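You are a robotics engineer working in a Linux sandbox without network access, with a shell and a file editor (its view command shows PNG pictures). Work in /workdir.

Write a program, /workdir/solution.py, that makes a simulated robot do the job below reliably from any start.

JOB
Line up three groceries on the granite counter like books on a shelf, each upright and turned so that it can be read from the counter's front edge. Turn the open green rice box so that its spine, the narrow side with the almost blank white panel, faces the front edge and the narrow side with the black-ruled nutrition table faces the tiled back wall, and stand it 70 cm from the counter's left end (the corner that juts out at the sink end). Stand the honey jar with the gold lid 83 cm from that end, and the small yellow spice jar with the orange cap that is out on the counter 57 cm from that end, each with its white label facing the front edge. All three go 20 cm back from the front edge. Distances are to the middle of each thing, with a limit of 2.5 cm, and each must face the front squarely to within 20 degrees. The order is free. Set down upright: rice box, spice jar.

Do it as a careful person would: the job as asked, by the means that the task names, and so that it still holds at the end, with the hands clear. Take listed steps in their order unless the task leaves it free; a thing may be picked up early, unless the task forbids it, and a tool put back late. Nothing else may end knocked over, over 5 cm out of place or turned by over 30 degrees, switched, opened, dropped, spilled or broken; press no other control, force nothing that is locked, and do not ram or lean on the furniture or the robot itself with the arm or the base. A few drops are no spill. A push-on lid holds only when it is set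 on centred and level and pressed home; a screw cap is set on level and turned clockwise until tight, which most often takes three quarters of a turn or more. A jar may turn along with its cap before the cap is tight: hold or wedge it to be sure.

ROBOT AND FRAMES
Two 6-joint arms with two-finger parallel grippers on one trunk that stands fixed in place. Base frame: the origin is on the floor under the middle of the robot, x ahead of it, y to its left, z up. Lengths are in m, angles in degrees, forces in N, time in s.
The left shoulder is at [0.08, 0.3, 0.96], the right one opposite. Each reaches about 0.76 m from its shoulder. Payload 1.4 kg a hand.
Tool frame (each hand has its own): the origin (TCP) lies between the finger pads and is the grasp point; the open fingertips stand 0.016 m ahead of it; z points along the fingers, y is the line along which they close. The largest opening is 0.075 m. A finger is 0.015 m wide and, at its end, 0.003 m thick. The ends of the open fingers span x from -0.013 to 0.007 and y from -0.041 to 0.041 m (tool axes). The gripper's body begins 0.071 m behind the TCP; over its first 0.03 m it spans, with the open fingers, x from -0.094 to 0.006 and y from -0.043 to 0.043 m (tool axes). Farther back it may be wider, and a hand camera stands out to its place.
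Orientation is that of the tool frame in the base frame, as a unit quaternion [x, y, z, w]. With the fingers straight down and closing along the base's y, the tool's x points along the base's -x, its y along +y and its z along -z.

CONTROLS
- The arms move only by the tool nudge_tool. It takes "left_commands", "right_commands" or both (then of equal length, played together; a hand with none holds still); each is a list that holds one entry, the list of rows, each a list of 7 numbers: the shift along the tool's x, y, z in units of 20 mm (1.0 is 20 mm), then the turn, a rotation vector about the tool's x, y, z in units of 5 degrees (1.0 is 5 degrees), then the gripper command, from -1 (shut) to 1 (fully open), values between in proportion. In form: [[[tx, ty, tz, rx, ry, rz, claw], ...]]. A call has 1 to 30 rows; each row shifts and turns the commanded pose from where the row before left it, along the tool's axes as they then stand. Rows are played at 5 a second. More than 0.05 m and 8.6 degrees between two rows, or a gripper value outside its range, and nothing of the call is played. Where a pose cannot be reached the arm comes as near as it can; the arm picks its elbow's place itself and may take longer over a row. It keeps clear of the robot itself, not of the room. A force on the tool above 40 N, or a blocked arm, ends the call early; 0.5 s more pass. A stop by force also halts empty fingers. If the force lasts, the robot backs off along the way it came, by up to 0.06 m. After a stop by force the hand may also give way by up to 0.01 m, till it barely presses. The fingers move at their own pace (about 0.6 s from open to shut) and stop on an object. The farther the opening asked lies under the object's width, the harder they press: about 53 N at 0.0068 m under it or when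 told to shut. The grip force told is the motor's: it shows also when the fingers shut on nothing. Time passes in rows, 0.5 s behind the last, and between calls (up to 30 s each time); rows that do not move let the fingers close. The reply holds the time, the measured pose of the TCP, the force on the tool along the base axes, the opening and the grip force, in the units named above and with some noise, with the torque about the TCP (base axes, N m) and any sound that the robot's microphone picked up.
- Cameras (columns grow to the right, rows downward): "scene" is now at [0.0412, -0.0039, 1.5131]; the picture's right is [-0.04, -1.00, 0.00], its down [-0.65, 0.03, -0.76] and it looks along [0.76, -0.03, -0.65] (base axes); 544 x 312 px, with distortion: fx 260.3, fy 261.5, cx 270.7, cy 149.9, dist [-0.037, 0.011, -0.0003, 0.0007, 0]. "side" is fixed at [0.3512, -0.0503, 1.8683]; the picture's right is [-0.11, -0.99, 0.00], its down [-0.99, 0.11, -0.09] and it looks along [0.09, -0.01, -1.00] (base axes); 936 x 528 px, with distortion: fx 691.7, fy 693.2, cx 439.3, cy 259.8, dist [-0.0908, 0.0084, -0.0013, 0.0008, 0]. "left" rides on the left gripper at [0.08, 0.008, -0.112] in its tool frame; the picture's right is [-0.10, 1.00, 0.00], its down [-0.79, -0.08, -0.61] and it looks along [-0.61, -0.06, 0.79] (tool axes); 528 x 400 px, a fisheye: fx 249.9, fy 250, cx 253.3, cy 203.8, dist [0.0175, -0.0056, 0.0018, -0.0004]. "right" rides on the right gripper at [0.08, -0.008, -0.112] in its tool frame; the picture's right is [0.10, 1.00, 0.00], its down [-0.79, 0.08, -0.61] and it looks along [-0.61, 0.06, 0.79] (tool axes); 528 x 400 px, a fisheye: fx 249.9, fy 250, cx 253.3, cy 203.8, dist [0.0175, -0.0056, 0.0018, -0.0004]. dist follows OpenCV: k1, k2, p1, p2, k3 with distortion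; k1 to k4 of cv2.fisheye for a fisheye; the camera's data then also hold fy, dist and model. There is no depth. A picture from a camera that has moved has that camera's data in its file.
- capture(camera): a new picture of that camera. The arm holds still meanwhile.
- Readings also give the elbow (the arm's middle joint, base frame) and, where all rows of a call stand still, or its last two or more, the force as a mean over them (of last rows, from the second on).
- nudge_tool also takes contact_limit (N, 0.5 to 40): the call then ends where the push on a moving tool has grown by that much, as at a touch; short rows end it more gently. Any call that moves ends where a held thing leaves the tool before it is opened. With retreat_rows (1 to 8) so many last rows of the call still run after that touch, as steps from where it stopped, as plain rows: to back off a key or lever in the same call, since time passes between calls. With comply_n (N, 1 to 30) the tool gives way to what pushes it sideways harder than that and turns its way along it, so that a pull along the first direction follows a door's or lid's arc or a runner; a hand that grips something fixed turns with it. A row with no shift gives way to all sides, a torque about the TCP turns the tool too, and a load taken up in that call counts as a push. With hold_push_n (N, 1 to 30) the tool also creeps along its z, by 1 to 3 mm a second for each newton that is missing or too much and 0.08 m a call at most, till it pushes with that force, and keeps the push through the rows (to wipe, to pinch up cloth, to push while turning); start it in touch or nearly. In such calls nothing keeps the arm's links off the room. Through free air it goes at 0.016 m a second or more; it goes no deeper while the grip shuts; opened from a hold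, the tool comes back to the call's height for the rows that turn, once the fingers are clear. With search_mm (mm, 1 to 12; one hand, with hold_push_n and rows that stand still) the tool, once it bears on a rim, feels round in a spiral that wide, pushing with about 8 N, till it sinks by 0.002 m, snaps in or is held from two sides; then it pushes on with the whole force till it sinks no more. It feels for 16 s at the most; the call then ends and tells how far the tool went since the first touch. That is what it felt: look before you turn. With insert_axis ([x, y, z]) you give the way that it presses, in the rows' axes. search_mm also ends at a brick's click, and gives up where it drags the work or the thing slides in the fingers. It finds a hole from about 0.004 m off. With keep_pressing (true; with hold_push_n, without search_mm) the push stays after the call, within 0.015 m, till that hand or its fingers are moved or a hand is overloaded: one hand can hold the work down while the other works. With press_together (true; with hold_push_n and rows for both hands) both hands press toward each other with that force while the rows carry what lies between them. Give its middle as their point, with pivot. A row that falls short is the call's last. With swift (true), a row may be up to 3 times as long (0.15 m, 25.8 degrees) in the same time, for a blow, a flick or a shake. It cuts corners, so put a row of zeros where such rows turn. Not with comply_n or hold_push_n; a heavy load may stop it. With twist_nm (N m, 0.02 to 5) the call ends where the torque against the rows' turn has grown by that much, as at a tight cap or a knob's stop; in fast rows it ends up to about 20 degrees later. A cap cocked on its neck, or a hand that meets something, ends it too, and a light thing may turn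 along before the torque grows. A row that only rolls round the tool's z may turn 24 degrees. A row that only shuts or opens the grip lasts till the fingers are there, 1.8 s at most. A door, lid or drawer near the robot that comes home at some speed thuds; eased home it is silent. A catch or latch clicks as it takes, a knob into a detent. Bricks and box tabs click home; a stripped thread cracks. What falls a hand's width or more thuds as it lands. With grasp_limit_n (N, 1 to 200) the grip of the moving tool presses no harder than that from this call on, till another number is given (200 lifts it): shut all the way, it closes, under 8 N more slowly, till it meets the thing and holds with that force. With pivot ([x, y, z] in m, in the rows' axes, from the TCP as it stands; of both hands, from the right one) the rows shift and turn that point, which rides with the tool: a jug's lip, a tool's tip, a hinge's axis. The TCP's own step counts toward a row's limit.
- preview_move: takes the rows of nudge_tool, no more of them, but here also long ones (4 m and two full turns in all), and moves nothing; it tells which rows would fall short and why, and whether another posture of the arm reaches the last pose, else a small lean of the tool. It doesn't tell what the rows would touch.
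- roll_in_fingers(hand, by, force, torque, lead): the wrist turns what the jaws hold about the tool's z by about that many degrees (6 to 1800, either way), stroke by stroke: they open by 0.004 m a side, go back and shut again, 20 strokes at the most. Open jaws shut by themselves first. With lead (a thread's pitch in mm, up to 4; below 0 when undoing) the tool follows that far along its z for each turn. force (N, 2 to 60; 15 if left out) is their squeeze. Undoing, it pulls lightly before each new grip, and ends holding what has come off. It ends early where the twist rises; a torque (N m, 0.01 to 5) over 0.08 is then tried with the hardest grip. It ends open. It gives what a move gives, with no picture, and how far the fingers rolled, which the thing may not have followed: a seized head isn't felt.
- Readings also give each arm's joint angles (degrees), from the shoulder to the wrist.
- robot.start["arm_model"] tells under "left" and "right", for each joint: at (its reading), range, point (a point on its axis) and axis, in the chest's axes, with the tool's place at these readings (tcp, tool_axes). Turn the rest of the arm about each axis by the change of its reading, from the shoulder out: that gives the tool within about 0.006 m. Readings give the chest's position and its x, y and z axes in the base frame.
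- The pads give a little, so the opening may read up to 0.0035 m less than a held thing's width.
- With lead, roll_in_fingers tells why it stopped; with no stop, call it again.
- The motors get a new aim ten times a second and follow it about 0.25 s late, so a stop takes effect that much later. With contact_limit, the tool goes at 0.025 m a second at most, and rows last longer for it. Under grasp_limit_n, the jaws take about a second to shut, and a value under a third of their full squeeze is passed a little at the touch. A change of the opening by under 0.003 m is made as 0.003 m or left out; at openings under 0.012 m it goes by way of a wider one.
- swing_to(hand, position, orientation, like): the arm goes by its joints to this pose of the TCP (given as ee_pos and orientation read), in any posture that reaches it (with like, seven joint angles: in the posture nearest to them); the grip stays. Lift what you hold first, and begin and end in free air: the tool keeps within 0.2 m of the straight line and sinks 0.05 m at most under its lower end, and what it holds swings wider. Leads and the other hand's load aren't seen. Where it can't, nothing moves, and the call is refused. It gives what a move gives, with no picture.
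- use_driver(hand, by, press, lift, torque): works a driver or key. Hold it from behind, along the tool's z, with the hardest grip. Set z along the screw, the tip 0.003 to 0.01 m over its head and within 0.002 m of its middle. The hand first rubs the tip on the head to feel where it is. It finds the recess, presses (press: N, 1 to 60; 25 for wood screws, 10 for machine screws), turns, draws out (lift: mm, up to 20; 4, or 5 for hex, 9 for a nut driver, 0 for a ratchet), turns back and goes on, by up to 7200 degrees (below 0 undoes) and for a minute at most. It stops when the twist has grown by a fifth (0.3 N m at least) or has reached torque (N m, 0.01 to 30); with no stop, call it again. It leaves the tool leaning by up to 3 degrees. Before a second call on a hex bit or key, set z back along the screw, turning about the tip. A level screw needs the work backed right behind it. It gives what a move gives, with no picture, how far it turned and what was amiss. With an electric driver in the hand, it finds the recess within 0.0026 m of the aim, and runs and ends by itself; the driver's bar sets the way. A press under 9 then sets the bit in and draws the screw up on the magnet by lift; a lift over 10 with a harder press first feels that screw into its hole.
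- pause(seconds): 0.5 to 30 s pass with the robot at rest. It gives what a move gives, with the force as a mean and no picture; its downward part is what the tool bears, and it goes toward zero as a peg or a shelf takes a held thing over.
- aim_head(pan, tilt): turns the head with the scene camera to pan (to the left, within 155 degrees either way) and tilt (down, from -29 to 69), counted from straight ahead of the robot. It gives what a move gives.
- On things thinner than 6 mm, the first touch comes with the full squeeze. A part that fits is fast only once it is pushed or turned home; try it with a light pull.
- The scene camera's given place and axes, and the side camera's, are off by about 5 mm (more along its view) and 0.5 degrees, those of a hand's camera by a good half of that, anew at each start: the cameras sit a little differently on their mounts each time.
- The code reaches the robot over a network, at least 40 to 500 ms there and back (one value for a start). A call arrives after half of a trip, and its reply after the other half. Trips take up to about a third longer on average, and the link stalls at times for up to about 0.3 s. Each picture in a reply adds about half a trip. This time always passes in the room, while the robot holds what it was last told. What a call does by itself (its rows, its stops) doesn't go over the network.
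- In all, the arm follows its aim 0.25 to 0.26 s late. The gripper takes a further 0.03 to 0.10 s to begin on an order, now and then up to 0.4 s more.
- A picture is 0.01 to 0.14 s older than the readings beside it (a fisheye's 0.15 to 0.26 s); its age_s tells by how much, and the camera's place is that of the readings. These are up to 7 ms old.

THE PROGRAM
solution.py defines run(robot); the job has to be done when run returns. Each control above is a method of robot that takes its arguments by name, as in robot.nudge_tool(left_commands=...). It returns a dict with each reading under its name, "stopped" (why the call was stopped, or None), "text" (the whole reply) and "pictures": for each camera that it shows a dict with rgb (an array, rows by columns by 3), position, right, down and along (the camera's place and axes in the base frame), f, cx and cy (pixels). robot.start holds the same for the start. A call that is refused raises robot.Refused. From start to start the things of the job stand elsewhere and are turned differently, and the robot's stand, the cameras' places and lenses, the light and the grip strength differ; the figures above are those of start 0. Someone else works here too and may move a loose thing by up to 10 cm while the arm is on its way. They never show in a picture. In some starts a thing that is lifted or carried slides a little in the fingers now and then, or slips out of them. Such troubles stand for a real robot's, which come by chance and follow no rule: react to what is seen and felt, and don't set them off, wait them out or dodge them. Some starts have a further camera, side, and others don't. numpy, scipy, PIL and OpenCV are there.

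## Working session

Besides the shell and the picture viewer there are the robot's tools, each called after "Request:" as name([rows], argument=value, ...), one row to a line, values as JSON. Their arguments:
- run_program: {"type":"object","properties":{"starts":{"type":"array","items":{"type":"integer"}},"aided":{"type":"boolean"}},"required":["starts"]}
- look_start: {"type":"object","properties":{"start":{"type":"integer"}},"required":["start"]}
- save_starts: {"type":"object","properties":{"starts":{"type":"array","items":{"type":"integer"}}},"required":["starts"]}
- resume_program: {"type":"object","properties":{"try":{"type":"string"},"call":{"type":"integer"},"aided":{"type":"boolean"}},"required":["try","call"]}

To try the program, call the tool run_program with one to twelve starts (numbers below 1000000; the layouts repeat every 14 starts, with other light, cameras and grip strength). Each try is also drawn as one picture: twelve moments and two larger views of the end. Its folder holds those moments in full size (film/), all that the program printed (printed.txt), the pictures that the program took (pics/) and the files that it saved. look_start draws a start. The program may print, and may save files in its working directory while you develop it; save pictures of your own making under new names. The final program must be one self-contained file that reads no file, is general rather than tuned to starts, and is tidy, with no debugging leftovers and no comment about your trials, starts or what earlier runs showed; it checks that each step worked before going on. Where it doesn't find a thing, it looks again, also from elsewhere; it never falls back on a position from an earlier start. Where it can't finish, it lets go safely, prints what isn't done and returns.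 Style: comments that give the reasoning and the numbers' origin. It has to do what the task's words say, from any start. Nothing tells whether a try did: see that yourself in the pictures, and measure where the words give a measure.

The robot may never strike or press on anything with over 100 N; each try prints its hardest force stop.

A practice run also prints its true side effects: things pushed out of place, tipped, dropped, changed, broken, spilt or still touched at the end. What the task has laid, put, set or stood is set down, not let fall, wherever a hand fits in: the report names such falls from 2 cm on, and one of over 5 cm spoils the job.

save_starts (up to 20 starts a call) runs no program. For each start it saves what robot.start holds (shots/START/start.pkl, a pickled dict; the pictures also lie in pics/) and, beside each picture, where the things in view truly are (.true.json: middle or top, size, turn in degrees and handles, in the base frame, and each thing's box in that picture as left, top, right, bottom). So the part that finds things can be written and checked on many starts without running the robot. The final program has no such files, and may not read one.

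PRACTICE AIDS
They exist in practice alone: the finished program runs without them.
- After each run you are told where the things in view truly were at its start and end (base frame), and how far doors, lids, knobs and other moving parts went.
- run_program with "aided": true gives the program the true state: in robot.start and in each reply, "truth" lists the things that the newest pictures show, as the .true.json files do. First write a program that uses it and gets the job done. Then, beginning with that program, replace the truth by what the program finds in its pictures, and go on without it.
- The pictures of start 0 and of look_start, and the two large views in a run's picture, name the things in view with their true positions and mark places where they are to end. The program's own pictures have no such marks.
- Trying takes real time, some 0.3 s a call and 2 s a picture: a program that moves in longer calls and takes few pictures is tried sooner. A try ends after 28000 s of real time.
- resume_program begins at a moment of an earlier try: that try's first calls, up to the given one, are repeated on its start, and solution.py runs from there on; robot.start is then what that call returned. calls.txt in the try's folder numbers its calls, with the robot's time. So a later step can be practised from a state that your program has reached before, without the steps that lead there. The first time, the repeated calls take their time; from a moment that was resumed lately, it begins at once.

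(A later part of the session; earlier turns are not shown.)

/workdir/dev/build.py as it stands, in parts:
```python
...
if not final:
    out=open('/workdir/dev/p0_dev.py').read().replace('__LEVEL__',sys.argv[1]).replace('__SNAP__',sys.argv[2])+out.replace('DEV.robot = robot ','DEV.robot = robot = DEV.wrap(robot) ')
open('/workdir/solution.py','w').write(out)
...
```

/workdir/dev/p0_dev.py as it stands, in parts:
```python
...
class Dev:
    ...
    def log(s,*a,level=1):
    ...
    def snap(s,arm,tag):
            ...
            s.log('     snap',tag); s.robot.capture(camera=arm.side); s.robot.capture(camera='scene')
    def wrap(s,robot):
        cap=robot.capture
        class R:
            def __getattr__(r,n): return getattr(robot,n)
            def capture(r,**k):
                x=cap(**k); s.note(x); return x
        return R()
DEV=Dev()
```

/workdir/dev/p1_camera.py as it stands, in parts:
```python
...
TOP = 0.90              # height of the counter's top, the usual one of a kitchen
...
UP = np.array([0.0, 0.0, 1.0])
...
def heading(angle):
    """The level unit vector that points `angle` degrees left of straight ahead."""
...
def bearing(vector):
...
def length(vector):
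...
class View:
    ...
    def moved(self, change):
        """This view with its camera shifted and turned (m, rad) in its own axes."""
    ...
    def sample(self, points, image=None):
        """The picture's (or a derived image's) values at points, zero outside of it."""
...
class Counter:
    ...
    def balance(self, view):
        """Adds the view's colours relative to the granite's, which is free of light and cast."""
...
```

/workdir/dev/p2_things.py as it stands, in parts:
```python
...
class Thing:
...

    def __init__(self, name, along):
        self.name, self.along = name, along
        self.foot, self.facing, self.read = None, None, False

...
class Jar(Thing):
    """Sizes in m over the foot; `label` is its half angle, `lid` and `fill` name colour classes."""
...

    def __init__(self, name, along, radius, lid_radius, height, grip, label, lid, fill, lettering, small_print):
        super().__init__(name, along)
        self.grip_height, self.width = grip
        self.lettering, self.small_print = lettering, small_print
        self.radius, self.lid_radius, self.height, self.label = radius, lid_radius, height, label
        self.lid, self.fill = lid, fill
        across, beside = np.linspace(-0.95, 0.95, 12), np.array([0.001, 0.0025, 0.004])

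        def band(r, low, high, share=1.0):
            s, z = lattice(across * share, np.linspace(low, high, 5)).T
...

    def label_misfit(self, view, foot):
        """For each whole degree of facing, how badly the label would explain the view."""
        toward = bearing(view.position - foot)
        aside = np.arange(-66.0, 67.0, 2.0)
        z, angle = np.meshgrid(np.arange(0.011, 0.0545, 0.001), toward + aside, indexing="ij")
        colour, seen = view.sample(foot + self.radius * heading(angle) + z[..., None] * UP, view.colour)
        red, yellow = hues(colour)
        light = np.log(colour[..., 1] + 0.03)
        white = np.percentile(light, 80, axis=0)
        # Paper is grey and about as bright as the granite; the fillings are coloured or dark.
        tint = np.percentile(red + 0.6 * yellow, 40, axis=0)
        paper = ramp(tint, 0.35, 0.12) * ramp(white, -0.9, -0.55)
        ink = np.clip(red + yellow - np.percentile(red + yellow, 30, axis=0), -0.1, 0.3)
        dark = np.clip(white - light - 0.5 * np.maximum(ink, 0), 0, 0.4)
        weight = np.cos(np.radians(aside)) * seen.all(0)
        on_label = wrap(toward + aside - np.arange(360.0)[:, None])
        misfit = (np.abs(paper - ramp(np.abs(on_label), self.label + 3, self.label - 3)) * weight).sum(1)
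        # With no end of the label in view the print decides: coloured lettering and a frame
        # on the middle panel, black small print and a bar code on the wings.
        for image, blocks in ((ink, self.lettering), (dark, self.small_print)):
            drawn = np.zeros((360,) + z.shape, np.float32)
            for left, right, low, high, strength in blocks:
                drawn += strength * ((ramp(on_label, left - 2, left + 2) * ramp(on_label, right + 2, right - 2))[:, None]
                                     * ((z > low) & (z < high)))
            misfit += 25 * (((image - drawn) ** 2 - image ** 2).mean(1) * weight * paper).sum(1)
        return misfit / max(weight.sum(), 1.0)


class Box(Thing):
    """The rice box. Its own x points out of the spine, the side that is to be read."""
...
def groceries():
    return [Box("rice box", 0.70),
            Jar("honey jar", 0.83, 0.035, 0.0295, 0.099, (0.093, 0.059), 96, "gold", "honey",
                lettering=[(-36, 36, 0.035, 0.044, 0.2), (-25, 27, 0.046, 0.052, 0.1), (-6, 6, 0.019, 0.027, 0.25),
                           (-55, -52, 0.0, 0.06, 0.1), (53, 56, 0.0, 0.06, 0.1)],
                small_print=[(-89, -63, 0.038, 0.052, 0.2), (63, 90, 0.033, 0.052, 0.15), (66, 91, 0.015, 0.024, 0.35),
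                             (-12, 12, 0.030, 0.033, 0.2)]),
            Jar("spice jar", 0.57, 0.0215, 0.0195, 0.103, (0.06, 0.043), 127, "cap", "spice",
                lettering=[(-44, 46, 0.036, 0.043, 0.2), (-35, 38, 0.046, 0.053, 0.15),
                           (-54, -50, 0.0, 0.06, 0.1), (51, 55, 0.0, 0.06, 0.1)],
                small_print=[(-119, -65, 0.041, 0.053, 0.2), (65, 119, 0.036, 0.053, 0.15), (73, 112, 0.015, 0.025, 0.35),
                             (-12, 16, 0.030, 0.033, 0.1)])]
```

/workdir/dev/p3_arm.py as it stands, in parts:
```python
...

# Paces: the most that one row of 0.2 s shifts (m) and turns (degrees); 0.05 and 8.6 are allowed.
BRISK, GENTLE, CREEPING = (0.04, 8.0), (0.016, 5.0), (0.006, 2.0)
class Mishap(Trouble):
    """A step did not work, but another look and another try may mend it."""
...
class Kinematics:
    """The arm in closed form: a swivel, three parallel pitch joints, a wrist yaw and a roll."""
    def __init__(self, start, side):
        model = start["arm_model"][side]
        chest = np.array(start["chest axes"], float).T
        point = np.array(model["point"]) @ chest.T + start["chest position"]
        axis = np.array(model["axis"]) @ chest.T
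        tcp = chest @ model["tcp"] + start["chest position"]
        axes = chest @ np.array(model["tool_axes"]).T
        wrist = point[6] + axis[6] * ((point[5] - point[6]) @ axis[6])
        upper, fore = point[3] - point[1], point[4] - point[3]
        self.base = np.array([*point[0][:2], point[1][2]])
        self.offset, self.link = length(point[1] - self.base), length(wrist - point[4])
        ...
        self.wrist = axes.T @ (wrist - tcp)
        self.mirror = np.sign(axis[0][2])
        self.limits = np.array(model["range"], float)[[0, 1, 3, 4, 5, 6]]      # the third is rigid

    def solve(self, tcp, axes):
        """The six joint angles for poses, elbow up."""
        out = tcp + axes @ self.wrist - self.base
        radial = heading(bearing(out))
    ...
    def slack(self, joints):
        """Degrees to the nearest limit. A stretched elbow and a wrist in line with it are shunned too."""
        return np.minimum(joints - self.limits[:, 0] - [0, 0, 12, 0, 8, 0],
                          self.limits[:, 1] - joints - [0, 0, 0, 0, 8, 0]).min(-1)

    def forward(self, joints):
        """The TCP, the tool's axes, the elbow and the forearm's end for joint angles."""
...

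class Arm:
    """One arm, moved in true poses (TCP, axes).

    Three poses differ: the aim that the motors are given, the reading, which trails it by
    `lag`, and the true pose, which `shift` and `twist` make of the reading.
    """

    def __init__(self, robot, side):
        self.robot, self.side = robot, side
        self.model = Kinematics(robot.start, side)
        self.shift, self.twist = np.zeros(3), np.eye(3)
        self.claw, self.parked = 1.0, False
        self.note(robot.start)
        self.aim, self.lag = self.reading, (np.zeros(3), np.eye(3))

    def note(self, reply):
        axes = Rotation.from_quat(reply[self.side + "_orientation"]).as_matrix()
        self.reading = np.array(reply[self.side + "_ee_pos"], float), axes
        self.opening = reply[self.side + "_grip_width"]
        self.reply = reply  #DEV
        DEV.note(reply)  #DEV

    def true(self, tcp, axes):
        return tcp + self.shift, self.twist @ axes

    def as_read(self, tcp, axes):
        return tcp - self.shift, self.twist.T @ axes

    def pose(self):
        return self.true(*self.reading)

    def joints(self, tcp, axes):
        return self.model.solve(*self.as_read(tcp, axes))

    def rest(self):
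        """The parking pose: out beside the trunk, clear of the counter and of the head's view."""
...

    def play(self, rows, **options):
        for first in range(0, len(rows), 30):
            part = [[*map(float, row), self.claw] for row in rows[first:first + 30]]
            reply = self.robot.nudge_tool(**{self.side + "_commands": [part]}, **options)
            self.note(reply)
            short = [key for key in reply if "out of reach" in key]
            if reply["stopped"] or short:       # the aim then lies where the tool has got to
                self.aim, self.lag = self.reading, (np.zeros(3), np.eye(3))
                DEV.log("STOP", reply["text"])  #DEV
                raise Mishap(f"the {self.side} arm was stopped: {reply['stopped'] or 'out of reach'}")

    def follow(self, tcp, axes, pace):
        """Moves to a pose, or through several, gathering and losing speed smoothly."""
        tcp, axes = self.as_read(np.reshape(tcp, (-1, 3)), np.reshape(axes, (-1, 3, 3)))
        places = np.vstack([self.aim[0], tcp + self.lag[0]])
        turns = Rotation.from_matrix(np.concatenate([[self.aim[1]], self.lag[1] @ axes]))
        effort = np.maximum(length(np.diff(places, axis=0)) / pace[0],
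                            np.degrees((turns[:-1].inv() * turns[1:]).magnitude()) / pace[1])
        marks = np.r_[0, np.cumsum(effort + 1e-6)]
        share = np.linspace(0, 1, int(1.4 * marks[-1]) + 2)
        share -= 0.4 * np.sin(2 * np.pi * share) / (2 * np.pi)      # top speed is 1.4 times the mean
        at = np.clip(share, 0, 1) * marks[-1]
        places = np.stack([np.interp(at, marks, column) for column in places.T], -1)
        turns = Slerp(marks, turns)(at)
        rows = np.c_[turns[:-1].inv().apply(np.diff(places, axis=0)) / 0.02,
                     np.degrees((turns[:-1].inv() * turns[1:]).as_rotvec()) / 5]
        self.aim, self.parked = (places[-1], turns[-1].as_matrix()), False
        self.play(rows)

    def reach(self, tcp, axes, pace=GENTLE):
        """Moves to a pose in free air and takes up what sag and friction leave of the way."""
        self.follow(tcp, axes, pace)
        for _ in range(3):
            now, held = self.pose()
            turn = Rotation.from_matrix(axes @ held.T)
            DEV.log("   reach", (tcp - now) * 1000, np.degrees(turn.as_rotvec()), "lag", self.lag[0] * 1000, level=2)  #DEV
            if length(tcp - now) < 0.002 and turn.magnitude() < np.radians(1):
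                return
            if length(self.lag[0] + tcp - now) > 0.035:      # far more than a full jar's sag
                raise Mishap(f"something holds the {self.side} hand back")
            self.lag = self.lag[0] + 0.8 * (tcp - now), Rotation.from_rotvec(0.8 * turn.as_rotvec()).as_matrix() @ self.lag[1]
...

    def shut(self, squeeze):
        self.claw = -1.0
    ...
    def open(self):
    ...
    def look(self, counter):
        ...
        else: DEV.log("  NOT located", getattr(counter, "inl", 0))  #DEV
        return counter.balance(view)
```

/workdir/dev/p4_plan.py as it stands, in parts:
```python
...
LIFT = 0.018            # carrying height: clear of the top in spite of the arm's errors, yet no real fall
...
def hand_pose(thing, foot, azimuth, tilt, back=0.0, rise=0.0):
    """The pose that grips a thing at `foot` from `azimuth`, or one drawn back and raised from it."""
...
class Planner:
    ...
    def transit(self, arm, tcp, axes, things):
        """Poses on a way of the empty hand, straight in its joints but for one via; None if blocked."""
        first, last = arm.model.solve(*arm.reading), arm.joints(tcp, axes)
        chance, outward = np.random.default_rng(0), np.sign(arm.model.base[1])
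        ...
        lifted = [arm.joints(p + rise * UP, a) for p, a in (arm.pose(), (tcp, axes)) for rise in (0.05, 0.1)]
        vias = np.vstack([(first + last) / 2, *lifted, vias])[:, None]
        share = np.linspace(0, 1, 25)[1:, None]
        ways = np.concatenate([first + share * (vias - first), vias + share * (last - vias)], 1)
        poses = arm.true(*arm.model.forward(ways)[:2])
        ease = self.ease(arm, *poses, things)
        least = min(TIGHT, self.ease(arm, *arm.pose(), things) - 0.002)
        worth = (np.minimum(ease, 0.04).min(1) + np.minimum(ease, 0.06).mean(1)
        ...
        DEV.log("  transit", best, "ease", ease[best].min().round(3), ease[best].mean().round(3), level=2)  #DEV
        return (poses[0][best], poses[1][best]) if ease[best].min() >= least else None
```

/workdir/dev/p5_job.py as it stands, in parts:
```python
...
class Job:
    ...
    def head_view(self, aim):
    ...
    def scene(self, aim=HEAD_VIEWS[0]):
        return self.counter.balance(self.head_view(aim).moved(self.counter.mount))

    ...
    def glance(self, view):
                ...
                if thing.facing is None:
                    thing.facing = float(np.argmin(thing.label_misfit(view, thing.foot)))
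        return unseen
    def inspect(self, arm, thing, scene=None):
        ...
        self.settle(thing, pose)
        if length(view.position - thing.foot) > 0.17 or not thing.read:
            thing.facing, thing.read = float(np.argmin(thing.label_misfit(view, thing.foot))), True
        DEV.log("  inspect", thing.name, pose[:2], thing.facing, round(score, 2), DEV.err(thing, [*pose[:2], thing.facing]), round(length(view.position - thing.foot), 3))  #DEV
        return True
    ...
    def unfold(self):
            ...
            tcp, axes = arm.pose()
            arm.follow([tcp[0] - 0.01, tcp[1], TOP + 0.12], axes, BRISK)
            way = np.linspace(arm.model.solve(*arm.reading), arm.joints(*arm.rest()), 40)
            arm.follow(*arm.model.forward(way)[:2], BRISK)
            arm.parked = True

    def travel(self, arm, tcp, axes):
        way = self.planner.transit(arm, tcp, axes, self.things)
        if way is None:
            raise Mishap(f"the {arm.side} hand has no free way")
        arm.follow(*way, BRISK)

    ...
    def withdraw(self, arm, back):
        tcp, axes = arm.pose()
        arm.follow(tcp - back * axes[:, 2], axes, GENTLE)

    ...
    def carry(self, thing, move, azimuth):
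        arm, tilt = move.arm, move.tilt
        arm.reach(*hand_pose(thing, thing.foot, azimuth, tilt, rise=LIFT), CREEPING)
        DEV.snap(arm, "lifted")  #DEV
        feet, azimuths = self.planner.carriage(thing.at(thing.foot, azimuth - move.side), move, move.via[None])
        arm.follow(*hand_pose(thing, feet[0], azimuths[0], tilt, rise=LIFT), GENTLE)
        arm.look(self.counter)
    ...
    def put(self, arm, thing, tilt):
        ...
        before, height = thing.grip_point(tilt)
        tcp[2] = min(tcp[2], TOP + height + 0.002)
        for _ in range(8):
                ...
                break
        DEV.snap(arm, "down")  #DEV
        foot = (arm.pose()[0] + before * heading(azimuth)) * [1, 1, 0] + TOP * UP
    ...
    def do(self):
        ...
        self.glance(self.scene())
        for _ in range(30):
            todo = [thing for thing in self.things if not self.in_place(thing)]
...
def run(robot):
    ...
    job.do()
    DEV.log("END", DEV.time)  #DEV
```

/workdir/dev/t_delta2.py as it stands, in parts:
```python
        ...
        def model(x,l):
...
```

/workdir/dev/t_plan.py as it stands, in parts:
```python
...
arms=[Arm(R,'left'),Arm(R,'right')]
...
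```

```bash
cd /workdir/dev; cat > t3.py <<'E'
from t_plan import *
K=arms[0].model
def torque(q,m,off):
    def h(q):
        p,R=K.forward(q)[:2]; return (p+R@off)[2]
    return np.array([(h(q+0.01*e)-h(q-0.01*e))/np.radians(.02) for e in np.eye(6)])*m*9.81
q=np.array([28.8,54.7,24.6,64.4,40,-41.3]); p,R=K.forward(q)[:2]
off=R.T@np.array([0,-.011,-.05])
t=torque(q,.5,off); print(t, 'deg at 80,80,80,10,10,10',np.degrees(t/[80,80,80,10,10,10]),np.degrees(t/[80,80,80,40,10,10]))
import re
rows=[l for l in open('../runs/007_start0/printed.txt') if l.startswith('q')]
E
python3 t3.py; cd ..; grep -h "honey jar right" -A16 runs/006_start0/printed.txt | sed -n 1,60p | cut -c1-180; grep -n "snap" runs/006_start0/printed.txt | sed -n 9,20p; awk '$2>262 && $2<312 && $4=="capture"' runs/006_start0/calls.txt | tr '\n' ';'; ls runs/006_start0/pics/*.png | sed -n 60,100p | xargs -n1 basename | tr '\n' ' '
```

```text
[ 0.    -2.668 -1.611 -0.485 -0.468  0.014] deg at 80,80,80,10,10,10 [ 0.    -1.911 -1.154 -2.781 -2.682  0.08 ] [ 0.    -1.911 -1.154 -0.695 -2.682  0.08 ]
200.6 honey jar right az 0 -> 70 tilt 50 to [ 0.549 -0.175] 180 via [ 0.532 -0.231  0.9  ]
200.6   transit 36 ease 0.03 0.068
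210.7   transit 29 ease 0.043 0.077
216.3   glance rice box [ 0.509 -0.072 75.8  ] 0.81 err -2.9 0.9 -1
216.3   glance honey jar [ 0.516 -0.205  0.   ] 0.5 err 2.6 2.5 -107
216.3   glance spice jar [0.522 0.231 0.   ] 0.68 err 1.2 2.5 86
218.4   located (298, 325) shift [-6.55   1.046 -0.516] change [-6.55   1.046 -0.516] twist [ 2.866  1.042 -0.324]
218.4   inspect honey jar [ 0.514 -0.207] 104.0 0.73 err 0.6 0.5 -3 0.269
218.4 honey jar right az -6 -> 70 tilt 50 to [ 0.549 -0.175] 180 via [ 0.531 -0.231  0.9  ]
220.8    reach [3.333 1.881 0.128] [ 0.031 -0.311 -0.428] lag [0. 0. 0.]
221.8    reach [0.833 1.381 1.428] [ 0.144 -0.325 -0.125] lag [2.667 1.505 0.102]
222.7    reach [-0.367 -0.719 -0.672] [-0.13   0.201  0.002] lag [3.333 2.61  1.244]
223.9   located (206, 225) shift [-5.892  0.672 -1.249] change [ 0.659 -0.373 -0.733] twist [ 2.906  0.907 -0.096]
223.9   inspect honey jar [ 0.513 -0.208] 103.0 0.69 err 0.1 0.0 -4 0.21
226.1    reach [ 1.248 -3.849 -1.151] [-0.141  0.369  0.551] lag [3.333 2.61  1.244]
227.0    reach [-0.752 -0.449 -0.751] [-0.207  0.223  0.393] lag [ 4.332 -0.469  0.323]
227.0      snap open
229.9   shut 0.0574 25.8 [1.452 0.449 0.851]
231.6      (moved honey jar [-0.008 -0.002  0.001] 0.0 )
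231.6    reach [ 4.448  1.251 15.849] [ 0.349 -2.568 -0.11 ] lag [ 4.332 -0.469  0.323]
233.2      (moved honey jar [-0.003 -0.001  0.   ] 0.0 )
233.2    reach [ 6.648  1.651 14.949] [ 0.714 -3.354 -0.196] lag [ 7.89   0.532 13.003]
234.7    reach [ 5.448  1.451 13.549] [ 0.938 -2.954 -0.344] lag [13.209  1.853 24.962]
236.6   down 2.5 [1.1, -0.1, -1.1] 0.0574
237.8      (moved honey jar [0.004 0.    0.   ] 0.0 )
--
242.7 honey jar right az -7 -> 70 tilt 50 to [ 0.549 -0.175] 180 via [ 0.53  -0.232  0.9  ]
242.7   transit 59 ease 0.038 0.075
249.0   glance rice box [ 0.509 -0.072 76.6  ] 0.81 err -2.9 0.9 -0
249.0   glance honey jar [ 0.508 -0.21   0.   ] 0.76 err 0.8 1.1 -108
249.0   glance spice jar [0.522 0.231 0.   ] 0.68 err 1.2 2.5 86
251.0   located (171, 190) shift [-5.971  1.286 -1.897] change [-0.079  0.613 -0.648] twist [2.812 0.726 0.122]
251.0   inspect honey jar [ 0.506 -0.211] 71.0 0.77 err -1.2 0.1 -37 0.26
251.0 spice jar left az 21 -> -65 tilt 50 to [0.549 0.085] 180 via [0.536 0.158 0.5  ]
251.0   transit 53 ease 0.045 0.077
257.6   transit 49 ease 0.042 0.077
263.8   glance rice box [ 0.509 -0.072 75.2  ] 0.8 err -2.9 0.9 -2
263.8   glance honey jar [ 0.508 -0.209  0.   ] 0.76 err 1.3 1.6 -108
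263.8   glance spice jar [0.523 0.232 0.   ] 0.24 err 1.7 4.0 86
265.8   located (534, 560) shift [-4.869  3.184 -3.495] change [-6.29  -3.671  1.233] twist [ 1.     0.945 -0.652]
265.8   inspect spice jar [0.522 0.229] 261.0 0.84 err 1.2 1.0 -13 0.261
265.8 spice jar left az 16 -> -65 tilt 50 to [0.549 0.085] 180 via [0.536 0.157 0.5  ]
268.4    reach [ -0.316   2.891 -29.793] [2.95  3.283 0.471] lag [-0.327 -3.251 27.517]
--
474.3 honey jar right az 56 -> 56 tilt 50 to [ 0.529 -0.232] 71 via [ 0.517 -0.222  0.5  ]
474.3   transit 53 ease 0.041 0.062
483.4   transit 0 ease 0.053 0.061
489.4   glance rice box [ 0.51  -0.072 76.6  ] 0.82 err -2.4 0.9 -0
489.4   glance honey jar [ 0.508 -0.21   0.   ] 0.76 err 1.3 1.1 -108
489.4   glance spice jar [0.549 0.094 0.   ] 0.65 err 1.8 2.8 171
491.4   located (174, 204) shift [-9.308 -3.671  2.88 ] change [-3.337 -4.956  4.777] twist [ 3.072  1.965 -0.931]
491.4   inspect honey jar [ 0.506 -0.211] 104.0 0.72 err -0.7 0.1 -4 0.278
491.4 honey jar right az -6 -> 70 tilt 50 to [ 0.549 -0.175] 180 via [ 0.528 -0.233  0.9  ]
491.4   transit 123 ease 0.044 0.068
497.1   glance rice box [ 0.509 -0.072 75.5  ] 0.82 err -2.9 0.9 -2
497.1   glance honey jar [ 0.508 -0.211  0.   ] 0.72 err 0.8 0.1 -108
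497.1   glance spice jar [0.549 0.093 0.   ] 0.64 err 1.8 2.3 171
499.1   located (181, 202) shift [-7.119  2.752 -1.642] change [ 2.189  6.422 -4.522] twist [2.815 0.803 0.557]
499.1   inspect honey jar [ 0.506 -0.211] 147.0 0.77 err -1.2 -0.4 39 0.258
499.1 honey jar right az 37 -> 70 tilt 50 to [ 0.549 -0.175] 180 via [ 0.527 -0.233  0.5  ]
169:227.0      snap open
179:237.8      snap down
204:276.1      snap open
213:284.6      snap lifted
223:296.2      snap hover
227:299.3      snap down
237:314.0      snap open
244:322.3      snap lifted
252:328.4      snap hover
256:331.4      snap down
266:346.1      snap open
273:354.3      snap lifted
157 264.0 s capture;159 266.0 s capture;164 272.8 s capture;167 276.3 s capture;168 276.6 s capture;174 284.8 s capture;175 285.1 s capture;178 292.0 s capture;182 296.4 s capture;183 296.8 s capture;186 299.5 s capture;187 299.8 s capture;191 305.8 s capture;195 310.7 s capture;185_left.png 186_scene.png 192_left.png 193_scene.png 196_left.png 200_left.png 201_scene.png 204_left.png 205_scene.png 209_left.png 213_left.png 216_left.png 217_scene.png 223_left.png 224_scene.png 227_left.png 230_left.png 231_scene.png 234_left.png 235_scene.png 239_left.png 243_left.png 246_left.png 247_scene.png 253_left.png 254_scene.png 257_left.png 262_left.png 263_scene.png 266_left.png 267_scene.png 271_left.png 277_left.png 280_left.png 281_scene.png 287_left.png 288_scene.png 291_left.png 293_left.png 294_scene.png 297_left.png 
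```

```bash
cd /workdir; P=runs/006_start0/pics; ls $P/*right.png | xargs -n1 basename | tr '\n' ' '; R=($(ls $P/*right.png)); python3 dev/mont.py /tmp/m.png 3 1 ${R[2]} ${R[3]} ${R[6]} ${R[-1]} $P/192_left.png $P/196_left.png
```

```text
000_right.png 148_right.png 153_right.png 156_right.png 164_right.png 171_right.png 375_right.png 379_right.png 383_right.png 387_right.png 391_right.png 395_right.png 399_right.png 403_right.png 407_right.png 411_right.png 
```

View /tmp/m.png

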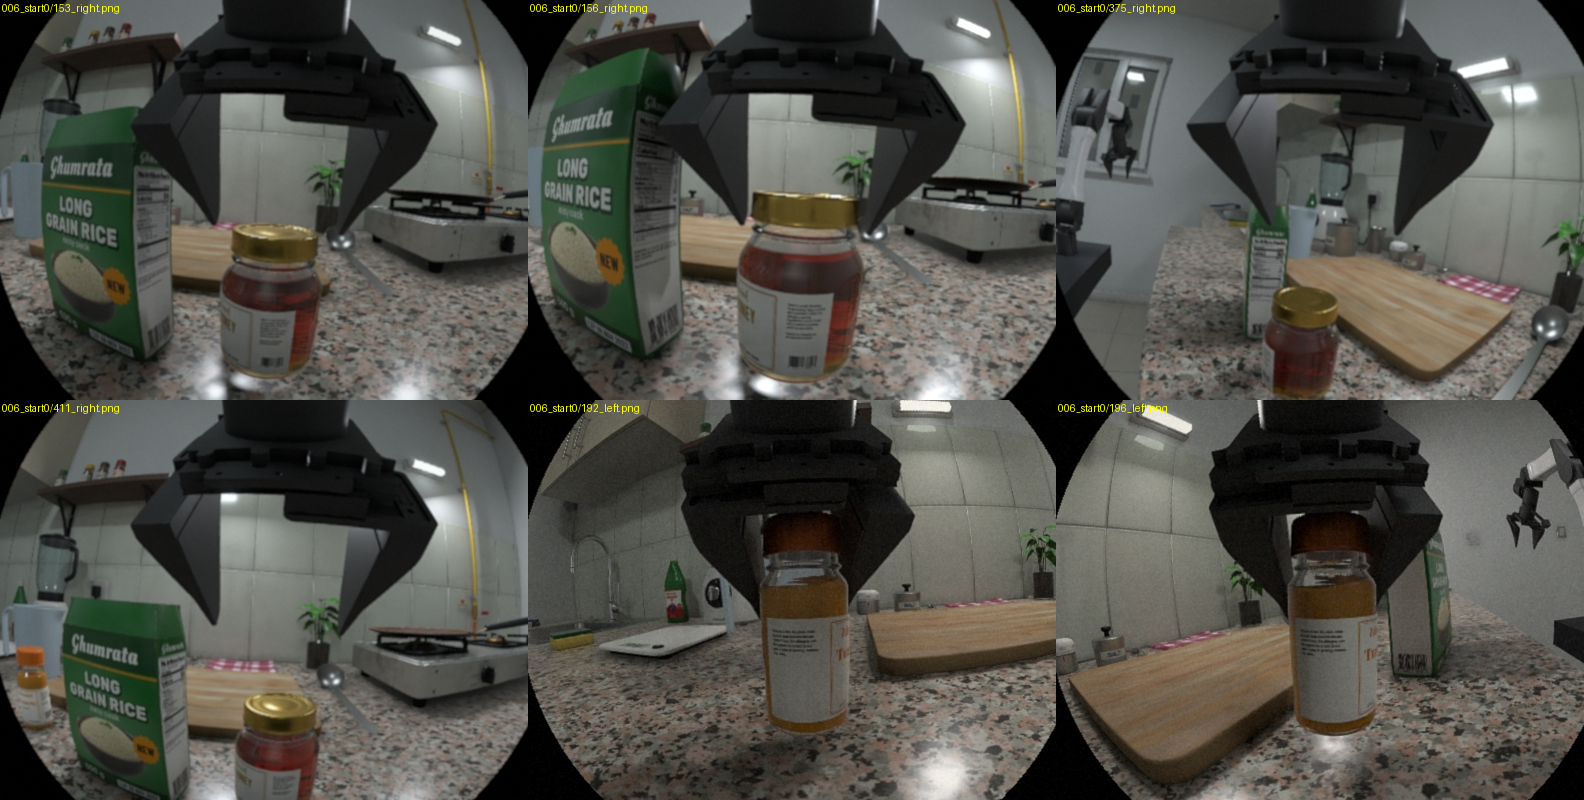

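```bash
cd /workdir; python3 - <<'E'
s=open('dev/p3_arm.py').read()
s=s.replace('''        """Degrees to the nearest limit. A stretched elbow and a wrist in line with it are shunned too."""
        return np.minimum(joints - self.limits[:, 0] - [0, 0, 12, 0, 8, 0],
                          self.limits[:, 1] - joints - [0, 0, 0, 0, 8, 0]).min(-1)
''','''        """Degrees to the nearest limit."""
        return np.minimum(joints - self.limits[:, 0], self.limits[:, 1] - joints).min(-1)

    def sag(self, joints):
        """Degrees by which each joint gives way to one kilogram at the TCP."""
        nudged = self.forward(joints[..., None, :] + 0.01 * np.eye(6))[0]
        lever = (nudged - self.forward(joints)[0][..., None, :])[..., 2] / np.radians(0.01)
        return np.degrees(9.81 * lever / STIFFNESS)
''')
s=s.replace('''      # the third is rigid
''','''      # the third is rigid
        # Near a straight elbow or wrist, small steps of the tool would swing the joints wide.
        self.limits[2, 0] = 14 - self.bend
        self.limits[4] += [8, -8]
''')
s=s.replace('''# Paces:''','''# The joints' springs in N m per radian (torque over deflection under a known load), and the
# degrees by which friction lets each joint trail its aim.
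STIFFNESS = np.array([80, 80, 80, 10, 10, 10])
FRICTION = np.array([0.25, 0.4, 0.45, 0.4, 0.3, 0.25])

# Paces:''')
a=s.index('class Arm:'); b=s.index('    def true(self')
s=s[:a]+'''class Arm:
    """One arm, moved in true poses (TCP, axes).

    Three poses differ. `shift` and `twist` make the true pose of the reading. The reading
    trails the motors' aim by friction, by the sag under `load` (kg) and by a rest, `trim`.
    These three belong to the joints, so every way is worked out in joint angles.
    """

    def __init__(self, robot, side):
        self.robot, self.side = robot, side
        self.model = Kinematics(robot.start, side)
        self.shift, self.twist = np.zeros(3), np.eye(3)
        self.load, self.trim = 0.0, np.zeros(6)
        self.claw, self.parked, self.adrift = 1.0, False, True
        self.note(robot.start)
        self.aim = self.angles

    def note(self, reply):
        axes = Rotation.from_quat(reply[self.side + "_orientation"]).as_matrix()
        self.reading = np.array(reply[self.side + "_ee_pos"], float), axes
        self.angles = np.delete(reply[self.side + "_joint angles"], 2)
        self.opening = reply[self.side + "_grip_width"]
        self.reply = reply  #DEV
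        DEV.note(reply)  #DEV

'''+s[b:]
a=s.index('    def as_read'); b=s.index('    def pose(self)')
s=s[:a]+s[b:]
s=s.replace("return self.model.solve(*self.as_read(tcp, axes))","return self.model.solve(tcp - self.shift, self.twist.T @ axes)")
a=s.index('    def play(self'); b=s.index('    def shut(self')
s=s[:a]+'''    def play(self, rows, **options):
        for part in np.array_split(rows, (len(rows) + 29) // 30):
            commands = [[[*map(float, row), self.claw] for row in part]]
            reply = self.robot.nudge_tool(**{self.side + "_commands": commands}, **options)
            self.note(reply)
            if any("out of reach" in key for key in reply): DEV.log("REACH", reply["text"])  #DEV
            if reply["stopped"]:                # the aim then lies about where the tool has got to
                self.aim, self.trim, self.adrift = self.angles, np.zeros(6), True
                DEV.log("STOP", reply["text"])  #DEV
                raise Mishap(f"the {self.side} arm was stopped: {reply['stopped']}")

    def anchor(self):
        """Rows only add to the aim. A swing on the spot names it outright, so no error is handed on."""
        tcp, axes = self.model.forward(self.aim)[:2]
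        self.note(self.robot.swing_to(hand=self.side, position=tcp.tolist(), like=np.insert(self.aim, 2, 0).tolist(),
                                      orientation=Rotation.from_matrix(axes).as_quat().tolist()))
        self.adrift = False

    def drive(self, joints, pace):
        """Takes the joints from where they are through these angles, smoothly gathering and losing speed."""
        way = np.vstack([self.angles, joints])
        lead = np.zeros(way.shape)
        for i, step in enumerate(np.diff(way, axis=0)):
            lead[i + 1] = np.clip(lead[i] + 2 * step, -FRICTION, FRICTION)
        aims = np.vstack([self.aim, (way + lead + self.load * self.model.sag(way) + self.trim)[1:]])

        def steps(aims):
            tcp, axes = self.model.forward(aims)[:2]
            turns = Rotation.from_matrix(axes)
            return turns[:-1].inv().apply(np.diff(tcp, axis=0)), np.degrees((turns[:-1].inv() * turns[1:]).as_rotvec())

        shifts, turns = steps(aims)
        efforts = [length(shifts) / pace[0], length(turns) / pace[1], np.abs(np.diff(aims, axis=0)).max(1) / pace[1]]
        marks = np.r_[0, np.cumsum(np.max(efforts, 0) + 1e-6)]
        share = np.linspace(0, 1, int(1.4 * marks[-1]) + 2)
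        share -= 0.4 * np.sin(2 * np.pi * share) / (2 * np.pi)      # top speed is 1.4 times the mean
        shifts, turns = steps(np.stack([np.interp(share * marks[-1], marks, column) for column in aims.T], -1))
        self.aim, self.parked = aims[-1], False
        self.play(np.c_[shifts / 0.02, turns / 5])

    def go(self, tcp, axes, pace=GENTLE):
        """Moves the tool in a straight line to a pose."""
        here, held = self.pose()
        share = np.linspace(0, 1, 13)[1:]
        turns = Slerp([0, 1], Rotation.from_matrix([held, axes]))(share).as_matrix()
        self.drive(self.joints(here + share[:, None] * (tcp - here), turns), pace)

    def reach(self, tcp, axes, pace=GENTLE):
        """Moves to a pose in free air, and makes up for what the joints fall short by."""
        self.go(tcp, axes, pace)
        for _ in range(3):
            here, held = self.pose()
            DEV.log("   reach", (tcp - here) * 1000, np.degrees(Rotation.from_matrix(axes @ held.T).as_rotvec()), "dq", self.joints(tcp, axes) - self.angles, "trim", self.trim.round(1), level=2)  #DEV
            if length(tcp - here) < 0.003 and Rotation.from_matrix(axes @ held.T).magnitude() < np.radians(1.2):
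                return
            self.trim = self.trim + 0.5 * (self.joints(tcp, axes) - self.angles)
            self.go(tcp, axes, CREEPING)
        if length(tcp - self.pose()[0]) > 0.012:
            raise Mishap(f"the {self.side} hand does not get where it is sent")

    def relax(self):
        """Takes the tension out of the joints, so that the hand does not spring when it lets go."""
        self.load, self.trim = 0.0, np.zeros(6)
        self.drive(self.angles, CREEPING)

'''+s[b:]
s=s.replace('self.angles = np.delete(reply[self.side + "_joint angles"], 2)','self.angles = self.model.solve(*self.reading)')
s=s.replace('''        return counter.balance(view)''','''        DEV.keep(self.side, view)  #DEV
        return counter.balance(view)''')
open('dev/p3_arm.py','w').write(s)

s=open('dev/p4_plan.py').read()
s=s.replace("first, last = arm.model.solve(*arm.reading), arm.joints(tcp, axes)","first, last = arm.angles, arm.joints(tcp, axes)")
s=s.replace('"""Poses on a way of the empty hand, straight in its joints but for one via; None if blocked."""','"""Joint angles on a way of the empty hand, straight but for one via; None if all are blocked."""')
s=s.replace('''        poses = arm.true(*arm.model.forward(ways)[:2])
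        ease = self.ease(arm, *poses, things)
''','''        ease = self.ease(arm, *arm.true(*arm.model.forward(ways)[:2]), things)
''').replace("return (poses[0][best], poses[1][best]) if","return ways[best] if")
s=s.replace("        vias = np.vstack([(first + last) / 2, *lifted, vias])[:, None]\n","        vias = np.vstack([(first + last) / 2, *lifted, vias[arm.model.slack(vias) > 10]])[:, None]\n")
open('dev/p4_plan.py','w').write(s)

s=open('dev/p2_things.py').read()
s=s.replace("def __init__(self, name, along):\n        self.name, self.along = name, along","def __init__(self, name, along, mass):\n        self.name, self.along, self.mass = name, along, mass")
s=s.replace("def __init__(self, name, along, radius,","def __init__(self, name, along, mass, radius,").replace("super().__init__(name, along)","super().__init__(name, along, mass)")
s=s.replace('Box("rice box", 0.70)','Box("rice box", 0.70, 0.52)').replace('Jar("honey jar", 0.83,','Jar("honey jar", 0.83, 0.5,').replace('Jar("spice jar", 0.57,','Jar("spice jar", 0.57, 0.12,')
s=s.replace('''        colour, seen = view.sample(foot + self.radius * heading(angle) + z[..., None] * UP, view.colour)
        red, yellow''','''        colour, seen = view.sample(foot + self.radius * heading(angle) + z[..., None] * UP, view.colour)
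        rows = seen.all(1)                      # the picture's edge may cut the label's foot off
        if rows.mean() < 0.3:
            return None
        colour, z = colour[rows], z[rows]
        red, yellow''').replace("weight = np.cos(np.radians(aside)) * seen.all(0)","weight = np.cos(np.radians(aside))")
s=s.replace('''    def label_misfit(self, view, foot):
        """For each whole degree of facing, how badly the label would explain the view."""
        toward = bearing(view.position - foot)''','''    def label_facing(self, view, foot):
        """The bearing of the label's middle that best explains the view; None if it isn't in it."""
        toward = bearing(view.position - foot)''').replace("        return misfit / max(weight.sum(), 1.0)","        return float(np.argmin(misfit))")
open('dev/p2_things.py','w').write(s)

s=open('dev/p5_job.py').read()
s=s.replace("thing.facing = float(np.argmin(thing.label_misfit(view, thing.foot)))","thing.facing = thing.label_facing(view, thing.foot) or 0.0")
s=s.replace('''        if length(view.position - thing.foot) > 0.17 or not thing.read:
            thing.facing, thing.read = float(np.argmin(thing.label_misfit(view, thing.foot))), True
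''','''        facing = thing.label_facing(view, thing.foot)
        if facing is not None:
            thing.facing, thing.read = facing, True
''')
s=s.replace('''            arm.follow([tcp[0] - 0.01, tcp[1], TOP + 0.12], axes, BRISK)
            way = np.linspace(arm.model.solve(*arm.reading), arm.joints(*arm.rest()), 40)
            arm.follow(*arm.model.forward(way)[:2], BRISK)
''','''            arm.go(np.array([tcp[0] - 0.01, tcp[1], TOP + 0.12]), axes, BRISK)
            arm.drive(np.linspace(arm.angles, arm.joints(*arm.rest()), 40), BRISK)
''')
s=s.replace('''        way = self.planner.transit(arm, tcp, axes, self.things)
''','''        if arm.adrift:
            arm.anchor()
        arm.trim = np.zeros(6)
        way = self.planner.transit(arm, tcp, axes, self.things)
''').replace("arm.follow(*way, BRISK)","arm.drive(way, BRISK)")
s=s.replace("arm.follow(tcp - back * axes[:, 2], axes, GENTLE)","arm.go(tcp - back * axes[:, 2], axes)")
s=s.replace('''        arm.reach(*hand_pose(thing, thing.foot, azimuth, tilt, rise=LIFT), CREEPING)
''','''        arm.load = thing.mass
        arm.reach(*hand_pose(thing, thing.foot, azimuth, tilt, rise=LIFT), CREEPING)
''')
s=s.replace("arm.follow(*hand_pose(thing, feet[0], azimuths[0], tilt, rise=LIFT), GENTLE)","arm.drive(arm.joints(*hand_pose(thing, feet[0], azimuths[0], tilt, rise=LIFT)), GENTLE)")
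a=s.index("        tcp[2] = min(tcp[2]"); b=s.index('        DEV.snap(arm, "down")')
s=s[:a]+'''        tcp[2] = min(tcp[2], TOP + height)
        arm.go(tcp, axes, CREEPING)
        arm.load, arm.trim = 0.0, np.zeros(6)
        for _ in range(5):
            tcp[2] -= 0.006
            arm.go(tcp, axes, CREEPING)
            DEV.log("  down", round((arm.pose()[0][2] - TOP - height) * 1000, 1), (arm.pose()[0] - tcp) * 1000, arm.opening)  #DEV
            if arm.pose()[0][2] - tcp[2] > 0.005:
                break
        arm.relax()
'''+s[b:]
s=s.replace("for _ in range(30):","for _ in range(20):")
open('dev/p5_job.py','w').write(s)

s=open('dev/p0_dev.py').read()
s=s.replace("    def wrap(s,robot):",'''    K=[]
    def keep(s,cam,view):
        d={k:v for k,v in view.__dict__.items() if k not in('colour','classes')}; d['rgb']=d['rgb'].astype(np.uint8)
        s.K.append(dict(time=s.time,cam=cam,view=d,truth=dict(s.T),belief=[(t.foot,t.facing) for t in s.job.things]))
    def dump(s):
        import pickle
        if s.T: pickle.dump((s.job.counter.__dict__,s.K),open('views.pkl','wb'))
    def wrap(s,robot):''')
open('dev/p0_dev.py','w').write(s)
s=open('dev/p5_job.py').read()
s=s.replace('''    DEV.log("END", DEV.time)  #DEV''','''    DEV.log("END", DEV.time); DEV.dump()  #DEV''')
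s=s.replace('''        return self.counter.balance(self.head_view(aim).moved(self.counter.mount))''','''        view = self.head_view(aim).moved(self.counter.mount)
        DEV.keep("scene", view)  #DEV
        return self.counter.balance(view)''')
open('dev/p5_job.py','w').write(s)
E
python3 dev/build.py 2 0; cd dev; python3 t_plan.py | grep -v honey | grep -v spice | grep rice
```

```text
1234 lines
   rice box left az -90 -> 0 tilt 62 rest 0.0 via [0.  0.  0.5] ease 0.026 0.058 0.07
   rice box left az -90 -> 0 tilt 62 rest 0.0 via [0.  0.  0.5] ease 0.038 0.058 0.07
   rice box left az -90 -> 0 tilt 62 rest 0.0 via [0.  0.  0.5] ease 0.052 0.07 0.07
   rice box left az -90 -> 0 tilt 62 rest 0.0 via [0.  0.  0.5] ease 0.032 0.082 0.06
   rice box left az -90 -> 0 tilt 70 rest 0.0 via [0.  0.  0.5] ease 0.037 0.062 0.06
   rice box left az -90 -> 0 tilt 62 rest 0.0 via [0.  0.  0.5] ease 0.024 0.082 0.06
   rice box left az -90 -> 0 tilt 62 rest 0.0 via [0.  0.  0.5] ease 0.055 0.058 0.06
   rice box left az -90 -> 0 tilt 62 rest 0.0 via [0.  0.  0.5] ease 0.033 0.058 0.06
   rice box left az -90 -> 0 tilt 70 rest 0.0 via [0.  0.  0.5] ease 0.038 0.062 0.06
   rice box left az -90 -> 0 tilt 62 rest 0.0 via [0.  0.  0.5] ease 0.04 0.079 0.06
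   rice box left az -90 -> 0 tilt 70 rest 0.0 via [0.  0.  0.5] ease 0.046 0.047 0.06
   rice box left az -90 -> 0 tilt 78 rest 0.0 via [0.  0.  0.5] ease 0.04 0.045 0.06
   rice box left az -90 -> 0 tilt 62 rest 0.0 via [0.  0.  0.5] ease 0.046 0.058 0.07
   rice box left az -90 -> 0 tilt 70 rest 0.0 via [0.  0.  0.5] ease 0.022 0.063 0.06
```

Request:
run_program(starts=[0], aided=true)

```text
start 0: the program ran to its end; ended at 310 s after 161 calls; force stops 0; side effects: none; picture: runs/008_start0/film.png
truly, at the start (base frame, m): long grain rice box middle [0.502, -0.081, 0.985], turned -90.0 degrees; counter front strip top [0.48, -0.35, 0.9], turned -90.0 degrees; honey jar middle [0.513, -0.208, 0.948], turned -163.0 degrees; spice jar middle [0.521, 0.228, 0.95], turned 4.0 degrees; lid middle [0.513, -0.208, 0.992], turned -163.0 degrees; lid middle [0.521, 0.228, 0.994], turned 4.0 degrees; top left drawer unit drawer middle [0.593, 0.39, 0.78], slid to 0.0 (shut 0.0, open 0.475); kitchen scale tare button middle [0.654, 0.465, 0.919], slid to -0.0 (shut 0.0, open 0.002); second left drawer unit drawer middle [0.593, 0.39, 0.636], slid to 0.0 (shut 0.0, open 0.475); right pan cupboard door middle [0.394, -0.221, 0.511], turned to 0.0 degrees (shut 0.0, open 108.0); water jug middle [0.72, 0.29, 0.972], turned 110.0 degrees; top right drawer unit drawer middle [0.593, -0.6, 0.78], slid to 0.0 (shut 0.0, open 0.475)
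truly, at the end (base frame, m): long grain rice box middle [0.555, -0.047, 0.985], turned 2.0 degrees; counter front strip top [0.48, -0.35, 0.9], turned -90.0 degrees; honey jar middle [0.554, -0.182, 0.948], turned -88.0 degrees; spice jar middle [0.536, 0.084, 0.95], turned -76.0 degrees
truly, parts that move: top left drawer unit drawer slides from 0 (shut) to 475 (open) mm: 0 at the start, 0 to 0 on the way, 0 at the end; kitchen scale tare button slides from 0 (shut) to 2 (open) mm: -0 at the start, -0 to -0 on the way, -0 at the end; second left drawer unit drawer slides from 0 (shut) to 475 (open) mm: 0 at the start, 0 to 0 on the way, 0 at the end; right pan cupboard door turns from 0 (shut) to 108 (open) degrees: 0 at the start, 0 to 0 on the way, 0 at the end; top right drawer unit drawer slides from 0 (shut) to 475 (open) mm: 0 at the start, 0 to 0 on the way, 0 at the end
28.3 -53.1 169
271.2   located (265, 279) shift [-4.85   3.474 -4.771] change [-1.444 -2.854  0.393] twist [ 1.446  0.746 -0.762]
271.2   inspect spice jar [0.572 0.105] 177.0 0.77 err 12.8 -1.1 -14 0.242
271.2 spice jar left az -13 -> -10 tilt 58 to [0.549 0.084] 180 via [0.56  0.095 0.5  ]
273.8    reach [ 2.034  1.407 -0.632] [ 0.17  -0.126 -0.094] dq [-0.264  0.279 -0.147 -0.236 -0.192 -0.368] trim [0. 0. 0. 0. 0. 0.]
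275.0   located (199, 210) shift [-5.029  4.007 -4.61 ] change [-0.179  0.533  0.161] twist [ 1.337  0.859 -0.74 ]
275.0   inspect spice jar [0.569 0.104] 188.0 0.73 err 9.8 -1.6 -3 0.185
277.1    reach [ 3.366  0.843 -1.19 ] [ 0.378 -0.252 -0.064] dq [-0.167  0.623 -0.501 -0.276  0.047 -0.504] trim [0. 0. 0. 0. 0. 0.]
278.4    reach [ 0.266 -0.257 -0.89 ] [-0.109  0.061  0.175] dq [ 0.028  0.147 -0.033 -0.067  0.104  0.216] trim [-0.1  0.3 -0.3 -0.1  0.  -0.3]
281.3   shut 0.0403 26.2 [1.834 0.657 2.19 ]
283.8      (moved spice jar [-0.001  0.     0.009] 0.0 )
283.8    reach [-0.134  1.843  5.81 ] [-0.409 -0.677  0.317] dq [-0.157 -0.807  0.356 -0.302  0.09   0.179] trim [-0.1  0.3 -0.3 -0.1  0.  -0.3]
285.3    reach [-1.334 -0.557  3.91 ] [-0.149 -0.346 -0.087] dq [ 0.117 -0.591  0.21   0.005  0.034  0.013] trim [-0.2 -0.1 -0.1 -0.3  0.1 -0.2]
286.6    reach [0.066 1.143 1.71 ] [-0.173 -0.086  0.014] dq [-0.173 -0.239  0.041  0.052 -0.2    0.022] trim [-0.1 -0.4  0.  -0.3  0.1 -0.2]
287.9      (moved spice jar [-0.021 -0.02  -0.001] 3.0 )
289.1   located (166, 174) shift [-3.616  6.166 -6.377] change [ 1.413  2.159 -1.767] twist [ 1.563  0.928 -0.529]
289.1      truth {'name': 'spice jar', 'centre': [0.537, 0.086, 0.962], 'size': [0.043, 0.043, 0.1], 'yaw': -76.0, 'tilt': 1, 'foot_top_z': [0.911, 1.012]}
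290.9      (moved spice jar [-0.001 -0.002 -0.005] 0.0 )
290.9    reach [0.852 0.322 0.377] [ 0.107 -0.182 -0.068] dq [-0.056  0.053 -0.041 -0.18  -0.001 -0.225] trim [-0.1 -0.4  0.  -0.3  0.1 -0.2]
292.5      (moved spice jar [-0.001  0.001 -0.007] 0.0 )
294.4   down 0.0 [-0.1   -0.4    6.023] 0.0403
300.9   located (313, 326) shift [-3.648  6.224 -5.447] change [-0.032  0.058  0.93 ] twist [ 1.626  0.704 -0.617]
300.9   inspect spice jar [0.549 0.082] 189.0 0.79 err 12.8 -1.6 -5 0.237
300.9   transit 46 ease 0.045 0.077
309.2   glance rice box [ 0.55  -0.041  5.9  ] 0.37 err -5.4 5.9 4
309.2   glance honey jar [ 0.556 -0.182  0.   ] 0.72 err 1.6 0.3 178
309.2   glance spice jar [0.538 0.087 0.   ] 0.59 err 2.3 3.4 166
309.2 END 309.2
```

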